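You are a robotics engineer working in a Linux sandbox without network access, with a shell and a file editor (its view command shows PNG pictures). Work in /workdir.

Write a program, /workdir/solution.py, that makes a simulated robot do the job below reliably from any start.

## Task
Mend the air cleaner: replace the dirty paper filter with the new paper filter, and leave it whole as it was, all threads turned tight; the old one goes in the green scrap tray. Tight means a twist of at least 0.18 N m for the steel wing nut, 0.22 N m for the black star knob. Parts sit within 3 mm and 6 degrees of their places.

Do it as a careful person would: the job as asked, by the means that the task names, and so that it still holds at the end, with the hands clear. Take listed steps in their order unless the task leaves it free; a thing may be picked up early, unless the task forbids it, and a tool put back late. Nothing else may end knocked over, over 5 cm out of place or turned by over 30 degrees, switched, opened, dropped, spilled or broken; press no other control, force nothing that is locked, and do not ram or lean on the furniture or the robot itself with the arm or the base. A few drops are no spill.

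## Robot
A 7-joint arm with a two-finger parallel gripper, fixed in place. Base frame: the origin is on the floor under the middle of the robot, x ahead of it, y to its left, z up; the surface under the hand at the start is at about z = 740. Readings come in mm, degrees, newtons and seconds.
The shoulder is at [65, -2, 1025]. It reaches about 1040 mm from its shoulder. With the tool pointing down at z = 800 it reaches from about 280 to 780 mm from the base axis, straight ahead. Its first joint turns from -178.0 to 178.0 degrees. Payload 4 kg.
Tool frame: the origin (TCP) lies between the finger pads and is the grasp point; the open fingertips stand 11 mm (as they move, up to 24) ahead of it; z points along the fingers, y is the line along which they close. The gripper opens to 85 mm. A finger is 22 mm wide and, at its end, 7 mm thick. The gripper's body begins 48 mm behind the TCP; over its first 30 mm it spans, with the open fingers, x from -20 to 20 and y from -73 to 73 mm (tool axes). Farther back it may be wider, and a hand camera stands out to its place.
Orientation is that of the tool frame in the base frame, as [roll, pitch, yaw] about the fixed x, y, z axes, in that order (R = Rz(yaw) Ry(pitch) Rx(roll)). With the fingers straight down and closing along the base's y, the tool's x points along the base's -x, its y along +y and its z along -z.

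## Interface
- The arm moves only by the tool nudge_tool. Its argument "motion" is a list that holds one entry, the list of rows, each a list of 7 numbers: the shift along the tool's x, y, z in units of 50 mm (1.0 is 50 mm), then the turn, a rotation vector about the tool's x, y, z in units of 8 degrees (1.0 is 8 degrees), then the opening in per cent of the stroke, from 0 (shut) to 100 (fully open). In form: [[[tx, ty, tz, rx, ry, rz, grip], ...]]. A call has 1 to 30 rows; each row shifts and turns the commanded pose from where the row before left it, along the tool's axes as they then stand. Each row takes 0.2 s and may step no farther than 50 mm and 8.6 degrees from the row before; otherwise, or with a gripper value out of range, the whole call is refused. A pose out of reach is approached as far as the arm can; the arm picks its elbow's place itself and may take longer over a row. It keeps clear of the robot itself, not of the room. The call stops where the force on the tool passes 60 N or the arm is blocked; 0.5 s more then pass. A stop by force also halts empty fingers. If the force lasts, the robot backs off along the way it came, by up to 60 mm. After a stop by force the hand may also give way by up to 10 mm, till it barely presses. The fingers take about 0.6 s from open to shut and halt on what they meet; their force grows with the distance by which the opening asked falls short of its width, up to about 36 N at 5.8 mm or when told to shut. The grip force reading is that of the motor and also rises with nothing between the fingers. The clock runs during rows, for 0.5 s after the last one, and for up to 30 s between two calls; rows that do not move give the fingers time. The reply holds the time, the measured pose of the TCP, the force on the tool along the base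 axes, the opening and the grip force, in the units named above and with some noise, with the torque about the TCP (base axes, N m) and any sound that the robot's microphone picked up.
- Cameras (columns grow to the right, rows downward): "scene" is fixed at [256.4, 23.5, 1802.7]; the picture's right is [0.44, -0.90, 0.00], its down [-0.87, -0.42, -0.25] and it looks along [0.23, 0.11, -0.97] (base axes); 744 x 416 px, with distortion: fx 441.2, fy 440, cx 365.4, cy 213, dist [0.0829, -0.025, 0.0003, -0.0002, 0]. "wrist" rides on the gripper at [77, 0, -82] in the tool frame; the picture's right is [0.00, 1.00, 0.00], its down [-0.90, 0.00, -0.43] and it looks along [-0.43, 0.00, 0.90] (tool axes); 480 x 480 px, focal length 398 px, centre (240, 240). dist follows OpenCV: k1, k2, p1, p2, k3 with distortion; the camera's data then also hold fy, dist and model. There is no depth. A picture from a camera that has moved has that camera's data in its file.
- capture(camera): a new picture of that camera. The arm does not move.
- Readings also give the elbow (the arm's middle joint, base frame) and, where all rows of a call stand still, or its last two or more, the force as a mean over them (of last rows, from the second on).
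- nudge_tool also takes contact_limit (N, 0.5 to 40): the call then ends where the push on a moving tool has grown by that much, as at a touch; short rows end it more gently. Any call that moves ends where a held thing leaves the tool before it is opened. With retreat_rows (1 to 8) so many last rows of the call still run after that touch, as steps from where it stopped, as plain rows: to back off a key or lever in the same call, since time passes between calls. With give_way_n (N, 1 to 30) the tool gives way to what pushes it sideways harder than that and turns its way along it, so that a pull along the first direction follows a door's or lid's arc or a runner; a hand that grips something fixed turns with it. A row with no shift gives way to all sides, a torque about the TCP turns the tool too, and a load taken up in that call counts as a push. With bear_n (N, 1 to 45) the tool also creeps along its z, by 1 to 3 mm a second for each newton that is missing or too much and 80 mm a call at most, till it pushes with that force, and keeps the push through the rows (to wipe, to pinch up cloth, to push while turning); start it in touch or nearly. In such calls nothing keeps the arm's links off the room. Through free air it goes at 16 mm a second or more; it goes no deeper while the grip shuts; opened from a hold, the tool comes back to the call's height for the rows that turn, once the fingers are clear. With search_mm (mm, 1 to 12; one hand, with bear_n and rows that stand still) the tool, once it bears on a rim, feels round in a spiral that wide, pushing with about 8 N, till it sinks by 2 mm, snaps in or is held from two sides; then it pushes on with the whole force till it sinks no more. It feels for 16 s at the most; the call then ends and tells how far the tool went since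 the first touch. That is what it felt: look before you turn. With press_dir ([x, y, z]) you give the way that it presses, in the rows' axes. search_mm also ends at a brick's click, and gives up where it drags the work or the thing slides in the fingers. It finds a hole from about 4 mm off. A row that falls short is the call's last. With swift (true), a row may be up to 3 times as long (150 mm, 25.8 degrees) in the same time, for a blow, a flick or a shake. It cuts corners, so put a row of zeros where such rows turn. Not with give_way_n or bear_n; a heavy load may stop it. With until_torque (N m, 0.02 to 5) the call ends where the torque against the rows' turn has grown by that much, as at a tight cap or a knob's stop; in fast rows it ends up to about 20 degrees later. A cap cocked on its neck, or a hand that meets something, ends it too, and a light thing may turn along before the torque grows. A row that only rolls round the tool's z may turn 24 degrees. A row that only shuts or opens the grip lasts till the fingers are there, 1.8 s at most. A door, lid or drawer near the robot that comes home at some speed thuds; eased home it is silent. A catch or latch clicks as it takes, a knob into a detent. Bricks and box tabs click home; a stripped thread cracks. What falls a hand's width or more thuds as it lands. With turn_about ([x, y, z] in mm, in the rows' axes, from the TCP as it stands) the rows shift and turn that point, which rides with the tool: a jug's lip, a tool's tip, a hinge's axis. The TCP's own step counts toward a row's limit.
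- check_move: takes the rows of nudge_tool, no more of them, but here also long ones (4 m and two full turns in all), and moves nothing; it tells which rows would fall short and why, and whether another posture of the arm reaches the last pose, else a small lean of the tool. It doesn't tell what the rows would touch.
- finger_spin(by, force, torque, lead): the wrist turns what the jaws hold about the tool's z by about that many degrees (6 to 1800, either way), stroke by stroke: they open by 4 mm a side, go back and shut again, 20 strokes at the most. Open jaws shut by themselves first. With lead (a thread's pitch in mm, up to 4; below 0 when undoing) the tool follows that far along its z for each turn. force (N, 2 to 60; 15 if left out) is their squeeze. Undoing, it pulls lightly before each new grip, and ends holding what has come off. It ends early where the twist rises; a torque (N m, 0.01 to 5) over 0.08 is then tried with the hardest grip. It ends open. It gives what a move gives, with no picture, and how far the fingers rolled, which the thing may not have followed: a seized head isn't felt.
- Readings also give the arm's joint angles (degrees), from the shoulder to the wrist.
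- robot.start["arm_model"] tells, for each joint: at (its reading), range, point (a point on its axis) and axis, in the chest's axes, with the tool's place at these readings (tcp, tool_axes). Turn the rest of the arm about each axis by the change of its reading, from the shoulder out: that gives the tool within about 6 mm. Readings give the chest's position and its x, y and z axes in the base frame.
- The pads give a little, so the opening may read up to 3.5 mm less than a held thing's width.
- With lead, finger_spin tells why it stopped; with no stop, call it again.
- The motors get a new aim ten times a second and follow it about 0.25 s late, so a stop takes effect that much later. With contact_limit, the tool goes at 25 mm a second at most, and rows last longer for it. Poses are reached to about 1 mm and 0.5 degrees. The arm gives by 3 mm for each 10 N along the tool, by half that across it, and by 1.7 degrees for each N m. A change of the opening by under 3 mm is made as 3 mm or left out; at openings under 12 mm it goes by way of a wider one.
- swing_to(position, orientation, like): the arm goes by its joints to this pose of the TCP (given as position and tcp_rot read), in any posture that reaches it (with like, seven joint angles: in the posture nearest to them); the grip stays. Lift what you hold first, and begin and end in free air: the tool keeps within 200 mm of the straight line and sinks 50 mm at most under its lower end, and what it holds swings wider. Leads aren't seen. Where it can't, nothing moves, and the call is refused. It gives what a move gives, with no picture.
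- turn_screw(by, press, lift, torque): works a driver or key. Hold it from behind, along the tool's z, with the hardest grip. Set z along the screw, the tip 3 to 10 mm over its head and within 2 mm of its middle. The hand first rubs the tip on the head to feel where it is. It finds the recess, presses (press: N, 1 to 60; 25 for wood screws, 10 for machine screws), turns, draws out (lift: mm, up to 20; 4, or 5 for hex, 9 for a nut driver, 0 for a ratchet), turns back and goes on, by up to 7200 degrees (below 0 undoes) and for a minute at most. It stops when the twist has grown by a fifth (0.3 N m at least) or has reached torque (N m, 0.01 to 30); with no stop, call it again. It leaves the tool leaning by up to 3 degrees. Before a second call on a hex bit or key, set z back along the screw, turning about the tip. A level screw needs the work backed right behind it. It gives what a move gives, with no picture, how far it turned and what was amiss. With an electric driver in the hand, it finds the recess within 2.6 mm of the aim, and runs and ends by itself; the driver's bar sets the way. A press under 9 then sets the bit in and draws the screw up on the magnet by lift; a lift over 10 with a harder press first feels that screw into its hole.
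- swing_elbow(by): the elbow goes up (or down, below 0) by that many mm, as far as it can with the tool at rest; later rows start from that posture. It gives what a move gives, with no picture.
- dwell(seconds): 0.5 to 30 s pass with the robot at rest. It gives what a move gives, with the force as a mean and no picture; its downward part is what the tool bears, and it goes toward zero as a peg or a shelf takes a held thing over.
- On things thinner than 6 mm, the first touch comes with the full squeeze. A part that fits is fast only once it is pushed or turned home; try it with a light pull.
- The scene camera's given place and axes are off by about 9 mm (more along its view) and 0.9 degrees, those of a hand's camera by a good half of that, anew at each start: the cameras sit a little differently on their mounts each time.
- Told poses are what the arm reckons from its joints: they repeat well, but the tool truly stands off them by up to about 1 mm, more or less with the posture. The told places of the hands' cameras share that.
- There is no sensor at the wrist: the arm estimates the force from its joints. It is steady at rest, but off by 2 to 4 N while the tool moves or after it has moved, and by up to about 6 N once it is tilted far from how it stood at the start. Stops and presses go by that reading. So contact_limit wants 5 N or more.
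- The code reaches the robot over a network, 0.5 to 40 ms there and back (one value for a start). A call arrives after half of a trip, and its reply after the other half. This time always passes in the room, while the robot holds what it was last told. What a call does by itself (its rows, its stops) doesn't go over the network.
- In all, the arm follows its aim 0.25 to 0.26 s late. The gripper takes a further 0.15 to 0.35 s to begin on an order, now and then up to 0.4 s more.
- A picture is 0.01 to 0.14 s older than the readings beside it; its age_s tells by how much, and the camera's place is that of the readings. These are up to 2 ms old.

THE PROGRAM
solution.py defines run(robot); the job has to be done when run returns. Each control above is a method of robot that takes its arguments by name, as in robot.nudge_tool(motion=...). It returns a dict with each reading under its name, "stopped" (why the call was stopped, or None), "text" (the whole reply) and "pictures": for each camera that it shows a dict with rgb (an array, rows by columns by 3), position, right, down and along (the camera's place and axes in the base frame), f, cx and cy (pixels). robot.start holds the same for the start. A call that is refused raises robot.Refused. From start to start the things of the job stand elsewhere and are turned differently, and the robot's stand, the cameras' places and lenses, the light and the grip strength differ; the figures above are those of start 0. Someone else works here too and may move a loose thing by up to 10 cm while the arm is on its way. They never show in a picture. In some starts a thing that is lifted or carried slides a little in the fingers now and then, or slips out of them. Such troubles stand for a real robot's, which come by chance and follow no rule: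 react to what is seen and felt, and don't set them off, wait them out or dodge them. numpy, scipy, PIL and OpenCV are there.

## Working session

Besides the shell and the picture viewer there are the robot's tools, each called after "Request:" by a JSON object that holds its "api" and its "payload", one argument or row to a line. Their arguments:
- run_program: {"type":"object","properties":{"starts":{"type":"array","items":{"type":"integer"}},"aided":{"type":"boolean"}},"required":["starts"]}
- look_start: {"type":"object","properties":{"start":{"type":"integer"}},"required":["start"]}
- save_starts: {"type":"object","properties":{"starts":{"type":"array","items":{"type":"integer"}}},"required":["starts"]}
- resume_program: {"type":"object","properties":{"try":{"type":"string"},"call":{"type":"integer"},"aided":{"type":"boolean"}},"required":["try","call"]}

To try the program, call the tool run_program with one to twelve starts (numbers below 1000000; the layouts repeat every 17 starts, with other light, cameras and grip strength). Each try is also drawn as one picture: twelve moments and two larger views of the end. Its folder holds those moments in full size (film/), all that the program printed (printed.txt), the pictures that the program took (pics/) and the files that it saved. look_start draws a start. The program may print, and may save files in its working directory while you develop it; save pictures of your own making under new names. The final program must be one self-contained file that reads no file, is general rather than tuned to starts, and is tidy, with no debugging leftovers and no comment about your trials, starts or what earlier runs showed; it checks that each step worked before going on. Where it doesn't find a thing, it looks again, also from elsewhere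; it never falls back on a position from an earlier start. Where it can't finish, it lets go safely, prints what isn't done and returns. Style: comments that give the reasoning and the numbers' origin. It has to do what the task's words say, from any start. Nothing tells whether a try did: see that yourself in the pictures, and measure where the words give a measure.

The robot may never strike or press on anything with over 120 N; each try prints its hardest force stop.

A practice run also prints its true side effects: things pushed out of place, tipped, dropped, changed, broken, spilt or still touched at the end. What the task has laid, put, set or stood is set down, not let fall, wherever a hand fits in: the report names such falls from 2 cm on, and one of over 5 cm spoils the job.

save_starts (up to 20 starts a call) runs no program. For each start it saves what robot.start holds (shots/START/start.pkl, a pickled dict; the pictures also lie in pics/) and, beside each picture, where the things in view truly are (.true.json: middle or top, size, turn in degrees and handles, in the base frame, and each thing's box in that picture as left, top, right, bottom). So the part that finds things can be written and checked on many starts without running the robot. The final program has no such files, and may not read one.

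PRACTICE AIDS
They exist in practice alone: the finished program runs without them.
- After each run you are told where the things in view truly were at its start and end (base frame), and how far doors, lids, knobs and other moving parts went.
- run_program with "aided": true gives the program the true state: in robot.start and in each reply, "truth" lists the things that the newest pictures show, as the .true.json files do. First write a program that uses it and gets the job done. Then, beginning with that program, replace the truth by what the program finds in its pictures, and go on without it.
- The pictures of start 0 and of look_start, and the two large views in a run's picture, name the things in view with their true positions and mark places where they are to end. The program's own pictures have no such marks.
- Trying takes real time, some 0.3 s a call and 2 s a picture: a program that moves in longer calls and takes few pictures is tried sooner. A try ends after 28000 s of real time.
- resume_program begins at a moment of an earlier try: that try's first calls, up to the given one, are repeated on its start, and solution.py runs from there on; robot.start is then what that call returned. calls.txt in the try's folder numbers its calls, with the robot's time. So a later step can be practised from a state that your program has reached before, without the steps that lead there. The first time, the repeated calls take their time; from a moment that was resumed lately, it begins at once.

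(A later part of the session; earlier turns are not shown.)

```bash
cd /workdir; ls; ls dev dev/src; wc -l dev/src/*; cat dev/x_drop.py; N=40 python dev/sum.py 21 2 5 8 12
```

```text
dev
pics
runs
shots
solution.py
start0
dev:
build.sh
col.py
dims.py
dims2.py
dims3.py
dims4.py
drift.py
final.py
geo.py
insp.py
lib0.py
lib1.py
logs.py
mont.py
p.json
p2.json
pic.sh
show.sh
slides.py
src
src_018
sum.py
t_lab.py
t_reg.py
t_tmp.py
t_vis.py
tail.sh
x_drop.py
x_foam.py
x_round.py
zoom.py

dev/src:
a_vision.py
b_parts.py
c_arm.py
d_bench.py
e_job.py
z_dev.py
  534 dev/src/a_vision.py
   59 dev/src/b_parts.py
  177 dev/src/c_arm.py
  120 dev/src/d_bench.py
  655 dev/src/e_job.py
   99 dev/src/z_dev.py
 1644 total

import random
_P, _CAP = 0.4, 6000
class _Dropper:
    def __init__(s, robot):
        s.robot, s.start, s.Refused = robot, robot.start, robot.Refused
        s.rng = random.Random(int(sum(robot.start['position']) * 10) + _SEED); s.g = None; s.left = 1e9; s.count = 0
    def __getattr__(s, n): return getattr(s.robot, n)
    def nudge_tool(s, motion, **k):
        job = LOG.get('job'); g = job and job.grasp; rows = motion[0]
        if g is not s.g:
            s.g = g; s.left = s.rng.uniform(30, 480) if g and s.rng.random() < _P and s.count < 6 and g.part.name in _PARTS else 1e9
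        for i, r in enumerate(rows):
            s.left -= 50 * np.linalg.norm(r[:3])
            if s.left < 0:
                s.left = 1e9; s.count += 1
                wide = min(100, 100 * (job.arm.width + 14) / 85.3)
                k = {a: b for a, b in k.items() if a != 'contact_limit' or True}
                cut = rows[:max(i - 1, 0)] + [q[:6] + [wide] for q in rows[max(i - 1, 0):i + 2]]
                s.robot.nudge_tool(motion=[cut], **k)
                s.robot.nudge_tool(motion=[[[0] * 6 + [wide]] * 2])
                x = s.robot.nudge_tool(motion=[[[0] * 6 + [r[6]]]])
                x['stopped'] = 'stopped in row 1: the held thing left the tool; the commanded pose is now the measured one'
                print('DROP', g.part.name, x['position'], [(t['centre'], t['foot_top_z'][0], t['tilt']) for t in x.get('truth') or [] if 'centre' in t and _TRUTH[_name(g.part.shape)] in t['name']])
                return x
        return s.robot.nudge_tool(motion=motion, **k)
_run2 = run
def run(robot): _run2(_Dropper(robot))
_SEED = 0
_PARTS = [p.name for p in (DIRTY, NEW, *STACK)]
== 2: END 2140.5 label 181.0 tight 0.42,0.43/1.1 0.31,0.58/1.6 Fmax 8 slides 000100100000 held 0.0/-0.1 -0.4/0.3 -1.1/2.3
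   seats 153.6 50.13 119.9 106.5 53.57 50.54 51.26 52.13 53.64 106.5 121.9 118.3 118.7 low #110NUT:0.53 moved 
    [178] DROP star knob [550.2, 229.6, 904.0] [([550.0, 230.0, 750.0], 740.0, 0)]
    [180] To take off the star knob went wrong: it slipped from the fingers.
    [196] #24 triangulate KNOB at [554.0, 228.0, 740.3] -> [551.1, 230.4, 740.7] mid [550.9, 230.3, 750.7] lean 1 way -152 S 0.83 4s T [550.0, 230.0] z740.0 y-93.0 t0
    [427] DROP retainer [481.2, 205.9, 960.7] [([506.0, 202.0, 746.0], 740.0, 0)]
    [429] To take off the retainer went wrong: it slipped from the fingers.
    [445] #51 triangulate RETAINER at [507.1, 200.0, 740.3] -> [506.4, 202.0, 740.7] mid [506.5, 202.1, 747.2] lean 1 way 44 S 0.95 6s T [506.0, 202.0] z740.0 y-90.0 t0
    [500] DROP dirty filter [701.2, 210.1, 973.2] [([700.0, 210.0, 818.0], 790.0, 0)]
    [502] To scrap the dirty filter went wrong: it slipped from the fingers.
    [516] #61 triangulate DIRTY at [700.6, 210.1, 740.3] -> [701.0, 210.0, 791.6] mid [701.1, 210.0, 819.6] lean 0 way 9 S 0.78 21s T [700.0, 210.0] z790.0 y-77.0 t0
    [805] To fit the wing nut went wrong: the wing nut is not on its seat.
    [819] #105 triangulate NUT at [700.6, 210.1, 740.3] -> [700.4, 209.7, 858.8] mid [700.5, 209.8, 866.8] lean 1 way 49 S 0.69 12s T [700.0, 210.0] z859.0 y53.0 t0
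    [883] DROP cover [697.2, 208.9, 993.4] [([586.0, 208.0, 776.0], 730.0, 90)]
    [885] To fit the cover went wrong: it slipped from the fingers.
    [899] #117 triangulate COVER at [700.6, 210.1, 740.3] -> [707.8, 206.5, 819.0] mid [685.1, 200.6, 865.4] lean 27 way -165 S 0.11 5s T [586.0, 208.0] z730.0 y-53.0 t90
    [907] #122 triangulate COVER at [577.5, 203.5, 740.3] -> [627.1, 240.7, 776.4] mid [586.1, 208.6, 776.3] lean 90 way -142 S 0.77 27s T [586.0, 208.0] z730.0 y-53.0 t90
    [1006] To fit the cover went wrong: the cover could not be picked up.
    [1024] #148 triangulate COVER at [468.7, 102.7, 740.3] -> [455.6, 110.2, 741.1] mid [455.4, 109.8, 793.1] lean 0 way -120 S 0.77 21s T [454.0, 108.0] z740.0 y-38.0 t0
    [1100] To fit the cover went wrong: the cover could not be picked up.
    [1118] #166 triangulate COVER at [469.7, 110.3, 740.3] -> [455.8, 109.8, 741.3] mid [455.3, 109.9, 793.3] lean 0 way 166 S 0.80 29s T [453.0, 108.0] z740.0 y-38.0 t0
    [1195] To fit the cover went wrong: the cover could not be picked up.
    [1213] #184 triangulate COVER at [463.8, 109.2, 740.3] -> [450.4, 107.6, 741.2] mid [450.1, 107.7, 793.2] lean 0 way 163 S 0.80 22s T [448.0, 107.0] z740.0 y-38.0 t0
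    [1289] To fit the cover went wrong: the cover could not be picked up.
    [1307] #202 triangulate COVER at [459.4, 109.7, 740.3] -> [446.4, 107.0, 741.4] mid [446.1, 107.2, 793.4] lean 0 way 147 S 0.77 22s T [444.0, 106.0] z740.0 y-38.0 t0
    [1383] To fit the cover went wrong: the cover could not be picked up.
    [1399] #219 triangulate COVER at [452.5, 116.0, 740.3] -> [441.5, 107.3, 741.5] mid [441.2, 107.2, 793.5] lean 0 way -157 S 0.77 22s T [440.0, 106.0] z740.0 y-38.0 t0
    [1476] To fit the cover went wrong: the cover could not be picked up.
    [1492] #236 triangulate COVER at [447.4, 112.6, 740.3] -> [438.6, 105.5, 741.4] mid [438.2, 105.6, 793.4] lean 0 way 164 S 0.81 21s T [437.0, 105.0] z740.0 y-38.0 t0
    [1570] To fit the cover went wrong: the cover could not be picked up.
    [1577] Stopped: it went wrong too often. Not done: fit the cover; fit the star knob; see that the dirty filter is still in the tray.
== 5: END 973.8 label 178.5 tight  Fmax 36 slides 000002 held 
   seats 153.9 50.14 119.7 106.0 53.68 50.57 low  moved 
    [413] DROP retainer [503.6, 64.2, 960.8] [([436.0, 161.0, 746.0], 740.0, 0)]
    [415] To take off the retainer went wrong: it slipped from the fingers.
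    [429] #46 triangulate RETAINER at [550.3, 60.6, 740.3] -> [541.0, 74.5, 906.0] mid [540.7, 75.8, 912.4] lean 11 way 102 S 0.10 1s T [436.0, 161.0] z740.0 y115.0 t0
    [437] #51 triangulate RETAINER at [435.8, 164.6, 740.3] -> [435.4, 161.8, 740.5] mid [435.5, 161.8, 747.0] lean 0 way 28 S 0.98 5s T [436.0, 161.0] z740.0 y115.0 t0
    [498] DROP dirty filter [484.8, -109.5, 1113.9] [([543.0, -36.0, 765.0], 722.0, 98)]
    [500] To scrap the dirty filter went wrong: it slipped from the fingers.
    [516] #62 triangulate DIRTY at [550.0, -45.5, 740.3] -> [535.0, -60.9, 769.8] mid [543.3, -34.4, 765.9] lean 98 way 73 S 0.77 22s T [543.0, -36.0] z722.0 y-3.0 t98
    [522] To scrap the dirty filter went wrong: something was in the hand's way.
    [538] #67 triangulate DIRTY at [543.3, -42.2, 740.3] -> [535.0, -60.9, 769.4] mid [543.3, -34.5, 765.5] lean 98 way 73 S 0.77 15s T [543.0, -36.0] z722.0 y-3.0 t98
    [544] To scrap the dirty filter went wrong: something was in the hand's way.
    [559] #72 triangulate DIRTY at [545.0, -45.0, 740.3] -> [534.7, -60.6, 768.5] mid [543.0, -34.2, 764.6] lean 98 way 72 S 0.77 14s T [543.0, -36.0] z722.0 y-3.0 t98
    [569] To scrap the dirty filter went wrong: it slipped from the fingers.
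    [584] #77 triangulate DIRTY at [546.4, -42.9, 740.3] -> [535.4, -59.1, 769.3] mid [543.6, -32.6, 765.6] lean 97 way 73 S 0.79 15s T [543.0, -36.0] z722.0 y-3.0 t98
    [593] To scrap the dirty filter went wrong: the dirty filter could not be gripped where it lies.
    [611] #83 triangulate DIRTY at [559.3, -49.3, 740.3] -> [537.4, -59.1, 770.6] mid [545.6, -32.6, 767.1] lean 97 way 73 S 0.78 22s T [543.0, -36.0] z722.0 y-3.0 t98
    [620] To scrap the dirty filter went wrong: the dirty filter could not be gripped where it lies.
    [638] #89 triangulate DIRTY at [563.5, -48.2, 740.3] -> [537.8, -59.5, 770.8] mid [546.0, -32.9, 767.5] lean 97 way 73 S 0.77 15s T [543.0, -36.0] z722.0 y-3.0 t98
    [647] To scrap the dirty filter went wrong: the dirty filter could not be gripped where it lies.
    [663] #94 triangulate DIRTY at [572.4, -49.4, 740.3] -> [537.6, -59.9, 770.7] mid [545.9, -33.3, 767.4] lean 97 way 73 S 0.73 15s T [543.0, -36.0] z722.0 y-3.0 t98
    [672] To scrap the dirty filter went wrong: the dirty filter could not be gripped where it lies.
    [679] Stopped: it went wrong too often. Not done: scrap the dirty filter; fit the new filter; fit the foam sleeve; fit the retainer; fit the wing nut; fit t
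== 8: END 1669.8 label 180.5,31.5,178.0,181.0 tight 0.3,0.58/1.0 Fmax 17 slides 00000000000 held 0.1/0.1 0.7/-0.7 -0.2/-0.4 0.6/45.0 -0.7/-42.5
   seats 153.3 49.67 119.5 106.3 53.41 50.52 51.03 53.42 106.2 120.0 49.86 49.7 50.21 49.9 49.84 low #100NUT:0.53 #101NUT:0.53 #107NUT:0.53 moved #63TRAY:[-9, -7] #67NEW:[-14, 0]
    [212] DROP cover [470.3, 320.0, 924.7] [([469.0, 319.0, 792.0], 740.0, 0)]
    [214] To take off the cover went wrong: it slipped from the fingers.
    [230] #28 triangulate COVER at [473.0, 319.4, 739.4] -> [467.8, 319.0, 740.4] mid [468.1, 319.0, 792.4] lean 0 way -10 S 0.80 20s T [469.0, 319.0] z740.0 y-61.0 t0
    [395] DROP wing nut [409.1, 60.7, 960.3] [([393.0, 64.0, 748.0], 740.0, 0)]
    [397] To take off the wing nut went wrong: it slipped from the fingers.
    [413] #48 triangulate NUT at [390.0, 65.0, 739.4] -> [393.0, 64.4, 739.0] mid [393.0, 64.4, 747.0] lean 1 way -141 S 0.80 23s T [393.0, 64.0] z740.0 y-93.0 t0
    [644] DROP wing nut [393.1, 63.5, 935.5] [([394.0, 64.0, 748.0], 740.0, 0)]
    [646] To fit the wing nut went wrong: it slipped from the fingers.
    [662] #89 triangulate NUT at [395.0, 60.0, 739.4] -> [394.3, 65.0, 739.6] mid [394.2, 65.1, 747.7] lean 1 way 132 S 0.76 31s T [394.0, 64.0] z740.0 y-93.0 t0
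    [932] DROP star knob [584.6, 227.2, 959.6] [([704.0, 371.0, 750.0], 740.0, 180)]
    [934] To fit the star knob went wrong: it slipped from the fingers.
    [950] #140 triangulate KNOB at [730.0, 176.7, 739.4] -> [749.4, 159.7, 755.5] mid [740.2, 156.4, 757.5] lean 79 way -161 S 0.69 9s T [704.0, 371.0] z740.0 y10.0 t180
    [961] To fit the star knob went wrong: the star knob could not be gripped where it lies.
    [977] #145 triangulate KNOB at [740.0, 160.0, 739.4] -> [759.4, 172.3, 757.5] mid [750.1, 169.0, 758.9] lean 82 way -160 S 0.70 7s T [704.0, 371.0] z740.0 y10.0 t180
    [988] To fit the star knob went wrong: the star knob could not be gripped where it lies.
    [1004] #150 triangulate KNOB at [763.3, 163.3, 739.4] -> [771.4, 188.5, 758.0] mid [762.2, 184.8, 759.1] lean 84 way -158 S 0.64 8s T [704.0, 371.0] z740.0 y10.0 t180
    [1014] To fit the star knob went wrong: the star knob could not be gripped where it lies.
    [1032] #156 triangulate KNOB at [763.3, 163.3, 739.4] -> [782.0, 163.4, 765.2] mid [773.6, 163.1, 759.9] lean 122 way -178 S 0.58 8s T [704.0, 371.0] z740.0 y10.0 t180
    [1042] To fit the star knob went wrong: the star knob could not be gripped where it lies.
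    [1060] #162 triangulate KNOB at [765.0, 165.0, 739.4] -> [756.8, 175.9, 755.9] mid [766.3, 176.7, 758.8] lean 73 way 5 S 0.72 8s T [704.0, 371.0] z740.0 y10.0 t180
    [1070] To fit the star knob went wrong: the star knob could not be gripped where it lies.
    [1088] #168 triangulate KNOB at [763.3, 163.3, 739.4] -> [781.5, 171.1, 761.8] mid [772.0, 170.5, 758.9] lean 107 way -177 S 0.70 14s T [704.0, 371.0] z740.0 y10.0 t180
    [1098] To fit the star knob went wrong: the star knob could not be gripped where it lies.
    [1114] #173 triangulate KNOB at [765.0, 165.0, 739.4] -> [756.6, 175.0, 755.8] mid [766.2, 175.9, 758.7] lean 73 way 5 S 0.70 8s T [704.0, 371.0] z740.0 y10.0 t180
    [1124] To fit the star knob went wrong: the star knob could not be gripped where it lies.
    [1131] Stopped: it went wrong too often. Not done: fit the star knob; see that the dirty filter is still in the tray.
== 12: END 304.6 label 178.0 tight  Fmax 8 slides 0 held 
   seats 153.9 low  moved 
    [173] DROP star knob [387.6, 219.4, 959.8] [([673.0, 15.0, 750.0], 740.0, 180)]
    [175] To take off the star knob went wrong: it slipped from the fingers.
    [191] #23 triangulate KNOB at [166.9, 129.1, 739.8] -> [187.5, 163.5, 752.9] mid [177.8, 163.7, 755.5] lean 75 way 179 S 0.67 9s T [673.0, 15.0] z740.0 y-45.0 t180
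    [201] To take off the star knob went wrong: the star knob could not be gripped where it lies.
    [217] #28 triangulate KNOB at [163.9, 51.9, 739.8] -> [185.8, 18.8, 754.3] mid [176.2, 18.9, 756.9] lean 75 way 179 S 0.77 9s T [673.0, 15.0] z740.0 y-45.0 t180
    [224] Stopped: the hand has no place in reach for the star knob. Not done: take off the star knob; take off the cover; take off the wing nut; take off the r
```

```bash
cd /workdir; cat dev/src/c_arm.py
```

```text
# ---------------------------------------------------------------- the arm

class GiveUp(Exception):
    """The job cannot go on."""


class Mishap(Exception):
    """A step went wrong in a way that may be put right: it can be begun again."""


class Arm:
    """Moves in base coordinates. The rows of nudge_tool are steps from the commanded pose,
    so that pose is kept here: `position`, `axes`, and the same as `yaw` and `pitch`."""
    STROKE = 85.3
    TOOL_LENGTH = 309.5     # wrist to TCP
    REACH = 726             # shoulder to wrist with the elbow still a little bent (735 straight)
    FOLDED = 300            # the same with the elbow near its stop

    def __init__(self, robot):
        self.robot, self.reading = robot, robot.start
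        self.shoulder = np.array(robot.start["chest position"]) + [60, 0, 0]
        self.opening = robot.start["gripper_width"]
        self.held = None            # the width of the rigid thing that the fingers hold
        self.position, self.axes, self.yaw, self.pitch = self.tcp, self.tool, 0.0, 0.0
        self.adrift = False         # whether a stop has left the commanded turn uncertain

    @property
    def tcp(self):
        return np.array(self.reading["position"], float)

    @property
    def tool(self):
        return Rotation.from_euler("xyz", self.reading["tcp_rot"], degrees=True).as_matrix()

    @property
    def true_yaw(self):
        return nearest(bearing(self.tool[:, 1]) - 90, 360, self.yaw)

    @property
    def width(self):
        return self.reading["gripper_width"]

    def at_height(self, z):
        return np.array([*self.position[:2], z])

    def easy_yaw(self, place):
        """The yaw that puts the last joint in the middle of its range: camera on the far side.
        The joint allows 160 degrees either way from there."""
        return bearing(place[:2] - self.shoulder[:2]) - 180

    def reaches(self, position, axes):
        """Pointing back at the robot by much over 30 degrees would fold the wrist into its stop."""
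        span = np.linalg.norm(position - self.TOOL_LENGTH * axes[:, 2] - self.shoulder)
        return self.FOLDED < span < self.REACH and axes[:2, 2] @ unit((position - self.shoulder)[:2]) > -0.52

    def within_reach(self, position, yaw, pitch):
        """The position, drawn in toward the shoulder as far as need be."""
        span = position - self.TOOL_LENGTH * tool_axes(yaw, pitch)[:, 2] - self.shoulder
        return position - unit(span) * max(np.linalg.norm(span) - self.REACH, 0)

    def swing(self, position, yaw, pitch, joints):
        angles = Rotation.from_matrix(tool_axes(yaw, pitch)).as_euler("xyz", degrees=True)
        self.reading = self.robot.swing_to(position=position.tolist(), orientation=angles.tolist(), like=joints)
        self.position, self.axes, self.yaw, self.pitch = position, tool_axes(yaw, pitch), yaw, pitch
        self.adrift = False

    def unfold(self, position):
        """Swing to a pose with the elbow up and the shoulder leaning forward. From the mirror
        posture, in which the arm may start, the first joint runs into its stop."""
        yaw = self.easy_yaw(position)
        self.swing(position, yaw, 0.0, [yaw + 180, 15, 0, 80, 0, 85, 0])

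    def settle(self):
        """A degree of error in the commanded turn would send a long move 5 mm astray.
        A swing to where the arm already is makes that pose exact again."""
        if self.adrift:
            with suppress(self.robot.Refused):
                self.swing(self.position, self.yaw, self.pitch, list(self.reading["joint angles"]))

    def row(self, position, yaw, pitch):
        """The row that steps to a pose. The robot rounds rows to 0.1 mm and 0.01 degrees;
        doing so here lets the next row make up for it."""
        shift = np.round(self.axes.T @ (position - self.position), 1)
        turn = Rotation.from_matrix(self.axes.T @ tool_axes(yaw, pitch)).as_rotvec(degrees=True)
        if abs(turn[2]) > 8.5:      # only a pure roll may be that long
            shift[:], turn[:2] = 0, 0
        elif np.linalg.norm(turn) > 8.5:
            turn = 8.5 * unit(turn)
        turn = np.round(turn, 2)
        self.position, self.axes = self.position + self.axes @ shift, self.axes @ rotation(turn)
        self.yaw, self.pitch = yaw, pitch
        return [*(shift / 50).tolist(), *(turn / 8).tolist(), 100 * self.opening / self.STROKE]

    def follow(self, poses, **limits):
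        """Go through up to 30 poses (position, yaw, pitch), one row each. Gives the reason of a stop."""
        origin = self.position, self.axes, self.yaw, self.pitch
        try:
            self.reading = self.robot.nudge_tool(motion=[[self.row(*pose) for pose in poses]], **limits)
        except self.robot.Refused as refusal:
            self.position, self.axes, self.yaw, self.pitch = origin
            raise Mishap(f"a move was refused: {refusal}") from refusal
        stopped = self.reading["stopped"] or ""
        if stopped:
            self.take_stock(*origin)
        if self.held and (self.width < self.held - 6 or "left the tool" in stopped):
            raise Mishap("it slipped from the fingers")
        return stopped

    def take_stock(self, position, axes, yaw, pitch):
        """After a stop the commanded pose lies on the rows' line, as far as the tool got,
        or, as the reply tells, at the measured pose."""
        on_line = "row's line" in self.reading["stopped"]
        line = unit(self.position - position)
        self.position = position + line * ((self.tcp - position) @ line) if on_line else self.tcp
        if not on_line or not np.allclose(axes, self.axes, atol=2e-3):
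            self.yaw = nearest(self.true_yaw, 360, (yaw + self.yaw) / 2)
            if abs(pitch - self.pitch) > 0.01:
                self.pitch = float(np.degrees(np.arcsin(-self.tool[2, 0])))
            self.axes, self.adrift = self.tool, True

    def move(self, position=None, yaw=None, pitch=None, stride=40.0, sweep=8.0, **limits):
        """A straight move, in rows of at most `stride` mm and `sweep` degrees (0.2 s each).
        False if the arm was stopped. The nipped foam is held so lightly that it is often
        reported as having left the tool; such stops are passed over."""
        goal = np.array([*(self.position if position is None else position),
                         self.yaw if yaw is None else yaw, self.pitch if pitch is None else pitch])
        for _ in range(20):
            here = np.array([*self.position, self.yaw, self.pitch])
            way = goal - here
            count = int(np.ceil(max(np.linalg.norm(way[:3]) / stride, np.linalg.norm(way[3:]) / sweep, 0.5)))
            steps = here + way * np.arange(1, count + 1)[:30, None] / count
            stopped = self.follow([(step[:3], step[3], step[4]) for step in steps], **limits)
            if not stopped and count <= 30:
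                return True
            if stopped and "left the tool" not in stopped:
                break
        return False

    def go(self, position=None, yaw=None, pitch=None, stride=40.0):
        """A move through free air, which has to arrive."""
        if not self.move(position, yaw, pitch, stride):
            raise Mishap(f"the arm was {self.reading['stopped']}")

    def roll(self, yaw, sweep=13.0, **limits):
        """Turn about the upright tool's own axis. Faster rows would fling the elbow about."""
        return self.move(yaw=yaw, sweep=sweep, **limits)

    def feel(self, position, stride=1.5, pitch=None):
        """A slow move that ends at a touch of 6 N. A stop comes 0.25 s late and the arm is as
        stiff as 3.3 N/mm, so 1.5 mm rows add some 6 N more. True if nothing was met."""
        return self.move(position, pitch=pitch, stride=stride, sweep=1.5, contact_limit=6.0)

    def probe(self, position, stride, pitch=None):
        """As feel(), but a touch counts only if a second try ends at the same place,
        since the force reading sometimes jumps in free air."""
        for _ in range(5):
            before = self.tcp
            if self.feel(position, stride, pitch):
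                return True
            if np.linalg.norm(self.tcp - before) < 1.5:
                break
        return False

    def sink(self, position, stride=5.0):
        """A move down to where nothing should be in the way."""
        if not self.probe(position, stride):
            raise Mishap("something was in the hand's way")

    def relax(self):
        """Stop pushing down."""
        self.move(self.at_height(max(self.position[2], self.tcp[2])))

    def grip(self, opening):
        self.opening, self.held = float(min(opening, self.STROKE)), None
        self.move()
```

```bash
cd /workdir; cat dev/src/b_parts.py dev/src/d_bench.py
```

```text
# ---------------------------------------------------------------- the parts

TRAY_FLOOR = 4.0
STUD_TOP = 162.6
LOWEST_HAND = STUD_TOP - 47     # over the stud: the palm is 48 mm behind the TCP
SURE = 0.55                     # parts that are there score 0.65 and more, chance fits under 0.4


@dataclass(eq=False)
class Part:
    name: str
    shape: Shape
    seat: float = 0.0       # height of its foot in the assembled cleaner
    hold: float = 0.0       # height of the TCP over its foot when it is gripped
    width: float = 0.0      # what the gripper reads on it
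    opening: float = 0.0    # the opening with which the fingers go round it
    entry: float = STUD_TOP     # height of its foot where it first meets something on the way down
    soft: bool = False
    # For the threaded parts:
    lead: float = 0.0       # the thread's pitch
    thread: float = 0.0     # height of its foot where the thread begins
    stroke: float = 0.0     # how far it is undone in one grip: a multiple of its period
    across: float = 0.0     # the hand's yaw against the part's when it is carried
    firm: float = 0.0       # what the gripper reads in the grip for torque, at the part's own yaw


CLEANER = Cleaner()
TRAY = Part("scrap tray", Tray())

# The filters and the foam are held as far down as LOWEST_HAND allows at their seats.
# The small parts are held with the fingertips just above their feet.
KNOB = Part("star knob", Knob(), seat=154, hold=28, width=29.4, opening=46,
            lead=1.0, thread=160.4, stroke=240, firm=29.4)
COVER = Part("cover", Shape(
    [(36.2, 0), (36.2, 81.5), (33.15, 87.85), (21.2, 90.8), (21.2, 102.4), (19.7, 104)],
    [(36.2, 0), (33.15, 87.85), (21.2, 90.8), (21.2, 102.4), (19.7, 104), (3.7, 104)],
    "red", [(12, 104), (28, 89.5), (36.2, 70)]), seat=50, hold=72, width=71.5, opening=85, entry=119)
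# Held by its wing tips the nut stays square and centred; for torque the pads take its hub,
# and the wings then bear on them.
NUT = Part("wing nut", WingNut(), seat=119, hold=26.3, width=36.5, opening=48,
           lead=1.25, thread=128, stroke=180, across=90, firm=14.3)
RETAINER = Part("retainer", Shape(
    [(29.1, 0), (29.1, 1.8), (13.2, 1.9), (13.2, 11.8), (12, 13)], [(29.1, 1.8), (12, 13), (4.4, 13)],
    "grey", [(8, 13), (19, 2), (25, 2), (19, 0)], under=[29.1, 4.4]), seat=106, hold=28, width=25.3, opening=46)
FOAM = Part("foam sleeve", Shape(
    [(29.3, 0), (29.3, 49.9), (28.4, 51)], [(29.3, 0.8), (28.4, 51), (24.1, 51)],
    "yellow", [(26.3, 51), (29.3, 40), (29.3, 20)], under=[24.1]),
    seat=54, hold=62.5, width=56, opening=76, entry=106, soft=True)
DIRTY = Part("dirty filter", paper_filter(None), seat=50, hold=67, width=43.7, opening=64)
NEW = Part("new filter", paper_filter("red"), seat=50, hold=67, width=43.4, opening=64)
STACK = (FOAM, RETAINER, NUT, COVER, KNOB)      # what goes over the filter, in that order

# The foam is only nipped, by 6 mm, so that it stays round enough to go over the filter. Without
# the filter inside, it then bears barely 2 N and may creep down by a millimetre a second,
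# so from the bench it is taken deeper.
FOAM_NIP = 52.5
FOAM_DEEP_HOLD = 48.0


# ---------------------------------------------------------------- the bench

class Bench:
    """What is known of the work place: its height, the stud, where the parts are, and a map,
    in 10 mm cells, of where bare wood or something unknown was seen."""
    CELL = 10

    def __init__(self, height):
        self.height = height
        self.stud = None            # the pose of the cleaner
        self.stacked = {}           # part -> pose, for parts on the stud
        self.loose = {}             # part -> pose, for parts that stand elsewhere
        x, y = np.meshgrid(np.arange(150, 1100, self.CELL), np.arange(-800, 800, self.CELL))
        self.cells = np.stack([x, y], -1).astype(float)
        self.wood = np.zeros(x.shape, bool)
        self.other = np.zeros(x.shape, bool)

    def on_stud(self, height):
        return self.stud.foot + height * UP

    def distance(self, place):
        return np.linalg.norm(self.cells - place[:2], axis=2)

    def stand(self, part, pose):
        """Enter a loose part. It accounts for whatever unknown thing was seen there."""
        self.loose[part] = pose
        self.other &= self.distance(pose.foot) > part.shape.radius + 30

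    def stack(self, part, pose):
        """Enter a part on the stud, which centres it."""
        self.stacked[part] = Pose(self.on_stud(pose.foot[2] - self.height), pose.yaw)

    def in_tray(self, part):
        """The tray's floor reaches 50 mm from its middle."""
        return part in self.loose and (abs(self.loose[TRAY].to_own(self.loose[part].foot)[:2]) < 45).all()

    def floor(self, points):
        """The height of what lies under points: the cleaner's plate, the tray's floor or the bench."""
        on_plate = (abs(self.stud.to_own(points)[:, :2]) < CLEANER.PLATE).all(1)
        in_tray = (abs(self.loose[TRAY].to_own(points)[:, :2]) < 58).all(1)
        return 6.0 * on_plate + TRAY_FLOOR * in_tray

    def things(self, skip=None):
        """Known things as upright cylinders: x, y, radius, height. The cleaner is two of them."""
        rows = [(*self.stud.foot[:2], 74, 10), (*self.stud.foot[:2], 42, 175)]
        rows += [(*pose.foot[:2], part.shape.radius, pose.foot[2] - self.height + part.shape.height)
                 for part, pose in self.loose.items() if part is not skip]
        return np.array(rows)

    def sort_cells(self, picture):
        """The cells that a picture shows as wood, and as something that is not a known thing."""
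        hidden = picture.covered.copy()
        for x, y, radius, top in self.things():
            rim = ring(radius + 8, self.height)[:, :3] + [x, y, 0]
            hidden |= picture.hull(np.vstack([rim, rim + (top + 5) * UP]))
        where = picture.index(picture.project(np.dstack([self.cells, np.full(self.wood.shape, self.height)])))
        wood = cv2.blur(picture.colours["wood"].astype(np.float32), (7, 7))[where]
        return ~hidden[where] & (wood > 0.6), ~hidden[where] & (wood < 0.3)

    def note(self, picture):
        wood, other = self.sort_cells(picture)
        self.wood |= wood
        self.other |= other

    def still_free(self, picture, place, radius):
        """Whether the wood round a place is still bare. What has come there goes into the map."""
        taken = self.sort_cells(picture)[1] & self.wood
        if (taken & (self.distance(place) < radius)).sum() < 3:
            return True
        self.wood &= ~taken
        self.other |= taken
        return False

    def strays(self, picture):
        """The middles of patches in a picture that are new and no larger than a part."""
        new = self.sort_cells(picture)[1] & (self.wood | ~self.other)
        _, _, stats, middles = cv2.connectedComponentsWithStats(new.astype(np.uint8))
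        return [np.array([*(self.cells[0, 0] + self.CELL * middle), self.height])
                for area, middle in zip(stats[1:, cv2.CC_STAT_AREA], middles[1:]) if area < 200]

    def obstacles(self, skip):
        """Known things and unknown patches as cylinders. Nothing is known of a patch's height,
        so it is taken to rise steeply from its border, as the leaning leaflet does."""
        patches = cv2.morphologyEx((self.other & ~self.wood).astype(np.uint8), cv2.MORPH_OPEN, np.ones((3, 3)))
        depth = self.CELL * cv2.distanceTransform(patches, cv2.DIST_L2, 3)
        near = (depth > 0) & (depth < 140)
        unknown = np.c_[self.cells[near], np.full(near.sum(), 7.0), 20 + 1.6 * depth[near]]
        return np.vstack([self.things(skip), unknown])

    def clearance(self, obstacles, position, axes, opening):
        """The least gap round the hand, as a set of balls in the tool frame: fingertips, links,
        palm, camera and wrist. Only the fingertips may come close to the bench top."""
        balls = [(0, side * y, z, radius) for y, z, radius in (
            (opening / 2 + 3, fingertip(opening) - 10, 11), (opening / 2 + 10, -15, 14), (52, -55, 22))
            for side in (-1, 1)]
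        balls = np.array(balls + [(0, 0, -70, 38), (77, 0, -82, 28), (45, 0, -100, 25), (60, 0, -185, 50),
                                  *((0, 0, z, 52) for z in (-130, -200, -260, -310))])
        x, y, z = (balls[:, :3] @ axes.T + position - self.height * UP).T[:, :, None]
        beside = np.maximum(np.hypot(x - obstacles[:, 0], y - obstacles[:, 1]) - obstacles[:, 2], 0)
        gaps = np.hypot(beside, np.maximum(z - obstacles[:, 3], 0)) - balls[:, 3:]
        return float(min(gaps.min(), (z - balls[:, 3:])[2:].min()))

    def free_spots(self, part, shoulder):
        """Patches of bare wood near the cleaner, each with a cost, that leave the hand room
        on all sides and would still be in reach if the part were pushed 10 cm outward."""
        known = self.wood.copy()
        for x, y, radius, _ in self.things(part):
            known |= self.distance([x, y]) < radius + 40
        known = cv2.morphologyEx(known.astype(np.uint8), cv2.MORPH_CLOSE, np.ones((3, 3)))
        room = self.CELL * cv2.distanceTransform(known, cv2.DIST_L2, 3)
        for x, y, radius, top in self.things(part):
            # Beside a tall thing the gripper's body and the camera need room, else just the fingers.
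            tall = max(top, part.shape.height) > 60
            room = np.minimum(room, self.distance([x, y]) - radius - (25 if tall else -5))
        out = self.distance(shoulder)
        usable = self.wood & (out > 290) & (out < 590) & (room > part.shape.radius + 25)
        cost = (self.distance(self.stud.foot) + 10 * np.maximum(part.shape.radius + 60 - room, 0))[usable]
        return [(np.array([*self.cells[usable][i], self.height]), cost[i]) for i in np.argsort(cost)[:160:4]]
```

```bash
cd /workdir; sed -n 1,330p dev/src/e_job.py
```

```text
# ---------------------------------------------------------------- the job

@dataclass
class Grasp:
    """How a part sits in the hand."""
    part: Part
    offset: np.ndarray      # its foot in the tool frame
    level: float            # the hand's pitch at which it is upright
    turn: float             # its yaw against the hand's

    def pose(self, position, yaw, pitch):
        axes = tool_axes(yaw, pitch)
        return Pose(position + axes @ self.offset, yaw + self.turn, (self.level - pitch) * axes[:, 1])

    def hand_for(self, place, yaw, pitch):
        """The TCP position at which the part rests on a place."""
        return place - self.part.shape.support(self.pose(np.zeros(3), yaw, pitch))


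class Job:
    # Radius and bearing of the TCP for the overview pictures. The first three cover the space
    # ahead of the robot, the others are for things not found there.
    LOOKOUTS = [polar(*place) for place in ((585, 12), (585, -20), (585, 44), (420, 35), (420, -10),
                                            (700, 25), (700, -5), (560, 72), (560, -50))]
    DOWNWARD = -25.0            # the pitch at which the camera looks straight down
    PITCHES = (-65, 35)         # beyond these the wrist or the camera gets to the bench first
    NOMINAL_BENCH = 740.0       # from the robot's description; measured by touch later
    # Sideways steps with which a hole is felt for; 0.6 mm is about the play on the stud.
    SPIRAL = [np.zeros(2)] * 2 + [polar(radius, angle) for radius in (0.6, 1.2, 1.9)
                                  for angle in (0, 180, 90, 270, 45, 225, 135, 315)]

    def __init__(self, robot):
        self.robot = robot
        self.arm = Arm(robot)
        self.camera, self.bench = Camera(), Bench(self.NOMINAL_BENCH)
        self.grasp = None
        self.label = 0.0        # the way the cover's label faced at the start
        self.steps = [("find the cleaner, the new filter and the tray", self.prepare, None)]
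        self.steps += [(f"take off the {part.name}", self.remove, part) for part in STACK[::-1]]
        self.steps += [("scrap the dirty filter", self.scrap, DIRTY)]
        self.steps += [(f"fit the {part.name}", self.install, part) for part in (NEW, *STACK)]
        self.steps += [("see that the dirty filter is still in the tray", self.scrap, DIRTY)]

    # ---- getting about

    def travel_height(self, pitch=0.0):
        """The TCP height at which the fingers, or what they hold, pass over the cleaner."""
        hanging = [self.grasp.hand_for(np.zeros(3), 0.0, p)[2] for p in (pitch, self.arm.pitch) if self.grasp]
        return self.bench.height + STUD_TOP + 20 + max([38, *hanging])

    def travel(self, place, yaw, pitch=0.0, height=0.0):
        """Go up, and then across to a place, at least at the travel height."""
        arm, safe = self.arm, self.travel_height(pitch)
        if arm.position[2] < safe - 1:
            arm.go(arm.within_reach(arm.at_height(safe), arm.yaw, arm.pitch), stride=25)
        arm.settle()
        position = np.array([*place[:2], max(safe, self.bench.height + height)])
        arm.go(arm.within_reach(position, yaw, pitch), yaw, pitch, stride=25 if self.grasp else 40)

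    def choose_hand(self, part, opening, options):
        """Of options (position, yaw, pitch, cost), the one that leaves the hand most room for its cost."""
        arm, bench, choices = self.arm, self.bench, []
        obstacles = bench.obstacles(part)
        for position, yaw, pitch, cost in options:
            easy, axes = arm.easy_yaw(position), tool_axes(yaw, pitch)
            yaw = nearest(yaw, 360, easy)
            above = np.array([*position[:2], bench.height + STUD_TOP + 10 + part.hold])
            if abs(yaw - easy) < 140 and arm.reaches(above, axes) and arm.reaches(position, axes):
                gap = bench.clearance(obstacles, position, axes, opening)
                choices.append((cost + 0.03 * abs(yaw - easy) - min(gap, 20), position, yaw, pitch))
        if not choices:
            raise GiveUp(f"the hand has no place in reach for the {part.name}")
        return min(choices, key=lambda choice: choice[0])[1:]

    # ---- looking

    def look(self, hide_held=True):
        picture = Picture({**self.arm.reading, **self.robot.capture(camera="wrist")}, self.camera)
        if self.grasp and hide_held:
            picture.hide(self.grasp.part.shape, self.held_pose())
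        return picture

    def lookout(self, place):
        """A picture straight down from high above."""
        self.travel(place, self.arm.easy_yaw(place), self.DOWNWARD, height=400)
        return self.look()

    def look_round(self, position):
        """Pictures from four sides, with the hand upright at a position."""
        easy, pictures = self.arm.easy_yaw(position), []
        for side in (135, 45, -45, -135):
            self.arm.go(position, easy + side, 0.0)
            pictures.append(self.look())
        return pictures

    def prepare(self, _):
        self.camera, self.bench = Camera(), Bench(self.NOMINAL_BENCH)
        self.survey()
        self.calibrate()

    def survey(self):
        """Find the cleaner, the new filter and the tray, and map the bare bench."""
        arm, bench = self.arm, self.bench
        arm.grip(85)
        arm.unfold(np.array([*0.8 * self.LOOKOUTS[0], bench.height + 400]))
        pictures = [self.lookout(place) for place in self.LOOKOUTS[:3]]
        # Wood fills most of these pictures, so their commonest chroma is the wood's.
        chroma = np.vstack([p.chroma[~p.covered][::23] for p in pictures])
        wood = np.median(chroma, 0)
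        for _ in range(10):
            wood = chroma[np.linalg.norm(chroma - wood, axis=1) < 0.1].mean(0)
        self.camera.wood = wood
        bench.stud = self.spot(CLEANER, "air cleaner", pictures)
        for part in (NEW, TRAY):
            bench.loose[part] = self.spot(part.shape, part.name, pictures)
        for picture in pictures:
            bench.note(picture)

    def spot(self, shape, name, pictures):
        """Find a shape standing on the bench in overview pictures, taking more as needed."""
        def best_in(picture):
            return picture.find(shape, Pose(np.array([*picture.eye[:2], self.bench.height])), 375)

        pose = best(map(best_in, pictures))
        while pose.score < SURE:
            if len(pictures) == len(self.LOOKOUTS):
                raise Mishap(f"the {name} was not found")
            pictures.append(self.lookout(self.LOOKOUTS[len(pictures)]))
            pose = best_in(pictures[-1])
        return pose

    def calibrate(self):
        """Find the stud's axis and the camera's true mount together. Seen from four sides, the
        cleaner seems to wander by the mount's error; a touch on the knob fixes the height."""
        arm, bench, camera = self.arm, self.bench, self.camera
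        pictures = self.look_round(bench.on_stud(232))
        seen = [p.find(CLEANER, bench.stud, 25, bench.stud.yaw + np.array([-5, 0, 5]), height=8, sideways=10)
                for p in pictures]
        good = [(p, pose) for p, pose in zip(pictures, seen) if pose.score > 0.4]
        if len(good) < 3:
            raise Mishap("the cleaner was not seen well enough from close by")
        # Each sighting is the true foot less the mount's shift; the last rows keep that shift small.
        rows = [np.c_[np.eye(3), -p.told_axes] for p, _ in good] + [np.c_[np.zeros((3, 3)), 0.05 * np.eye(3)]]
        feet = [pose.foot for _, pose in good] + [np.zeros(3)]
        solution = np.linalg.lstsq(np.vstack(rows), np.concatenate(feet), rcond=None)[0]
        bench.stud, camera.mount[:3] = Pose(solution[:3], np.median([pose.yaw for _, pose in good])), solution[3:]
        self.adjust(pictures, height=3.0)

        arm.grip(0)
        top = bench.on_stud(KNOB.seat + KNOB.shape.height + fingertip(0))
        arm.go(top + 14 * UP)
        if arm.probe(top - 14 * UP, stride=1.0):
            raise Mishap("the knob was not where it was seen")
        lift = arm.tcp[2] - top[2]
        bench.stud = Pose(bench.stud.foot + lift * UP, bench.stud.yaw)
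        camera.mount[:3] += lift * pictures[0].told_axes[2]
        arm.go(arm.position + 10 * UP)
        arm.grip(85)

        camera.margin = 2.0
        close = self.look_round(bench.on_stud(KNOB.seat + KNOB.hold + 8))
        knob_yaw = self.adjust(pictures + close, height=0.01)
        camera.margin, bench.height = 1.0, bench.stud.foot[2]
        for pose in bench.loose.values():
            pose.foot[2] = bench.height
        self.label = label_bearing(close, bench.on_stud(COVER.seat))
        for part in (DIRTY, *STACK):
            bench.stack(part, Pose(bench.on_stud(part.seat), {KNOB: knob_yaw, COVER: self.label}.get(part, 0.0)))

    def adjust(self, pictures, height):
        """Fit the mount and the cleaner's pose to pictures of the closed cleaner. Gives the knob's yaw."""
        bench = self.bench
        knob = best(p.find(KNOB.shape, Pose(bench.on_stud(KNOB.seat)), 6) for p in pictures[-2:])

        def posed(x):
            self.camera.mount, bench.stud = x[:6].copy(), Pose(x[6:9], x[9])
            shapes = [(CLEANER, bench.stud), (KNOB.shape, Pose(bench.on_stud(KNOB.seat), x[10]))]
            return [(picture, *shape) for picture in pictures for shape in shapes]

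        start = [*self.camera.mount, *bench.stud.foot, bench.stud.yaw, knob.yaw]
        x = fit(posed, start, [3, 3, 3, 1, 1, 1, 5, 5, height, 3, 3], reaches=(5, 4, 3, 2, 1.5))
        if np.median([picture.score(shape, pose) for picture, shape, pose in posed(x)]) < SURE:
            raise Mishap("the camera could not be calibrated on the cleaner")
        return x[10]

    def locate(self, part):
        """Bring a loose part's pose up to date. It may have been pushed by 10 cm, and if it is
        not in view, it is looked for from higher up and from either side."""
        known, picture = self.bench.loose[part], self.look()
        pose = picture.find(part.shape, known, 8)
        if pose.score < SURE + 0.1:
            pose = best([pose, picture.find(part.shape, known, 125)])
        for shift in ((-60, 0), (-60, 110), (-60, -110)):
            if pose.score < SURE:
                pose = self.lookout(known.foot[:2] + shift).find(part.shape, known, 125)
        if pose.score < SURE:
            raise Mishap(f"the {part.name} was not found where it stood")
        self.bench.stand(part, pose)
        return pose

    def sight(self, part):
        """Hover over the stud and fit a part there. Gives the height of its foot."""
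        arm, bench = self.arm, self.bench
        known = bench.stacked[part]
        place = bench.on_stud(max(known.foot[2] - bench.height + part.hold + 35, STUD_TOP + 30))
        if apart(arm.position, place) > 15:
            self.travel(place, arm.easy_yaw(place))
        arm.go(arm.at_height(place[2]), stride=25)
        arm.go(place, pitch=0.0)
        for turn in (0, 70, -70):
            if turn:
                arm.roll(arm.easy_yaw(place) + turn)
            pose = self.look().find(part.shape, known, 2, sideways=0.5, height=1.0)
            if pose.score > SURE and apart(pose.foot, place) < 3:
                bench.stack(part, pose)
                return pose.foot[2] - bench.height
        raise Mishap(f"the {part.name} was not seen on the stud")

    # ---- holding things

    def held_pose(self):
        return self.grasp.pose(self.arm.tcp, self.arm.yaw, self.arm.pitch)

    def close_on(self, part, pose, width=None):
        """Shut the fingers on a part. False if they miss it or a width that is given."""
        arm = self.arm
        arm.grip(FOAM_NIP if part.soft else 0)
        if not part.soft and (arm.width < 5 or width and abs(arm.width - width) > 3):
            arm.grip(part.opening)
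            return False
        # The jaws centre the part along their closing line.
        self.grasp = Grasp(part, arm.tool.T @ (pose.foot - arm.tcp) * [1, 0, 1],
                           arm.pitch + np.dot(pose.tilt, arm.tool[:, 1]), pose.yaw - arm.yaw)
        arm.held = None if part.soft else arm.width
        return True

    def let_go(self, opening=0.0):
        """Gives the pose in which the part was left."""
        pose = self.held_pose()
        self.arm.grip(max(opening, self.grasp.part.opening))
        self.grasp = None
        return pose

    def grip_point(self, part, pose, axes):
        """The TCP position from which the pads, 15 mm ahead of it, take a part at the usual place
        along its axis; drawn back as far as the palm and the fingertips need."""
        position = pose.to_base(((FOAM_DEEP_HOLD if part.soft else part.hold) - 15) * UP) - 15 * axes[:, 2]
        cloud = pose.to_base(part.shape.cloud)
        tips = position[2] + fingertip(part.width) * axes[2, 2] - 11 * abs(axes[2, 0])
        return position - axes[:, 2] * max(0, ((position - cloud) @ axes[:, 2]).max() - 44,
                                           (tips - cloud[:, 2].min() - 2) / axes[2, 2])

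    def pick(self, part):
        """Take a part that stands loose. It is looked at from far, from near and between the
        fingers, and the approach begins again whenever it has moved."""
        arm, bench = self.arm, self.bench
        period = part.shape.period
        arm.grip(part.opening)
        for _ in range(6):
            pose = bench.loose[part]
            position, yaw, pitch = self.choose_hand(part, part.opening, [
                (self.grip_point(part, pose, tool_axes(yaw, pitch)), yaw, pitch, 0.4 * abs(pitch))
                for yaw in pose.yaw + part.across + np.arange(0, 360, period or 15) for pitch in range(0, -33, -8)])
            self.travel(position, yaw, pitch)
            for room in (45, 32):
                before, pose = pose, self.locate(part)
                if apart(before.foot, pose.foot) > 10 or apart(arm.position, pose.foot) > 25:
                    break
                yaw = nearest(pose.yaw + part.across, period, yaw) if period else yaw
                position = self.grip_point(part, pose, tool_axes(yaw, pitch))
                arm.go([*position[:2], arm.position[2]], yaw)
                arm.sink(arm.at_height(pose.foot[2] + part.shape.height + room))
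            else:
                if arm.probe(position, stride=3.0):
                    pose = self.look().find(part.shape, pose, 5, [pose.yaw])
                    there = pose.score > SURE and apart(self.grip_point(part, pose, arm.axes), arm.tcp) < 2.5
                    if there and self.close_on(part, pose, part.width):
                        del bench.loose[part]
                        return
        raise Mishap(f"the {part.name} could not be picked up")

    def set_down(self, place, yaw, pitch):
        """Lower the held part till it is felt to stand, let go, and see where it stands."""
        arm, part = self.arm, self.grasp.part
        position = self.grasp.hand_for(place, yaw, pitch)
        self.travel(position, yaw, pitch)
        arm.sink(position + 20 * UP)
        # The foam gives before a touch is felt, so it goes by its height alone.
        arm.probe(position - (0.5 if part.soft else 4.0) * UP, stride=1.0)
        arm.relax()
        pose = self.let_go(85 if abs(pitch) > 1 else 0)
        self.bench.loose[part] = Pose(np.array([*part.shape.support(pose)[:2], place[2]]), pose.yaw)
        arm.go(arm.at_height(place[2] + part.shape.height + 45), stride=15)
        self.locate(part)

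    def park(self):
        """Stand the held part on a free patch of the bench."""
        arm, bench, grasp = self.arm, self.bench, self.grasp
        part, pitch = grasp.part, float(np.clip(grasp.level, *self.PITCHES))
        for _ in range(5):
            position, yaw, _ = self.choose_hand(part, part.opening, [
                (grasp.hand_for(spot, yaw, pitch), yaw, pitch, 0.1 * cost)
                for spot, cost in bench.free_spots(part, arm.shoulder)
                for yaw in arm.easy_yaw(spot) + np.arange(-120, 121, 30)])
            spot = position - grasp.hand_for(np.zeros(3), yaw, pitch)
            # Something may have been put there. From 50 mm short of it, the camera sees past the held part.
            self.travel(spot[:2] + polar(50, yaw), yaw, pitch)
            if bench.still_free(self.look(), spot, part.shape.radius + 30):
                return self.set_down(spot, yaw, pitch)
        raise GiveUp(f"there is no free place for the {part.name}")

    def see_held(self):
        """Where the held part's foot shows in the tool frame; it may have slid by some millimetres.
        If it is not made out, it is taken to sit as it was gripped."""
        picture, known = self.look(hide_held=False), self.held_pose()
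        fits = [picture.refine(self.grasp.part.shape, Pose(known.foot - slid * UP, known.yaw), height=2.0, sideways=2.0)
                for slid in (0, -3, 3, 6, 9, 12)]
        seen = fits[0] if fits[0].score > best(fits).score - 0.05 else best(fits)
        return picture.tool.T @ ((seen if seen.score > SURE else known).foot - picture.tcp)

    # ---- work at the stud

    def grip_on_stud(self, part, yaw=None):
        arm, bench = self.arm, self.bench
        arm.grip(part.opening)
        height = self.sight(part)
        height = part.seat if abs(height - part.seat) < 2.5 else height
        pose = Pose(bench.on_stud(height), bench.stacked[part].yaw)
```

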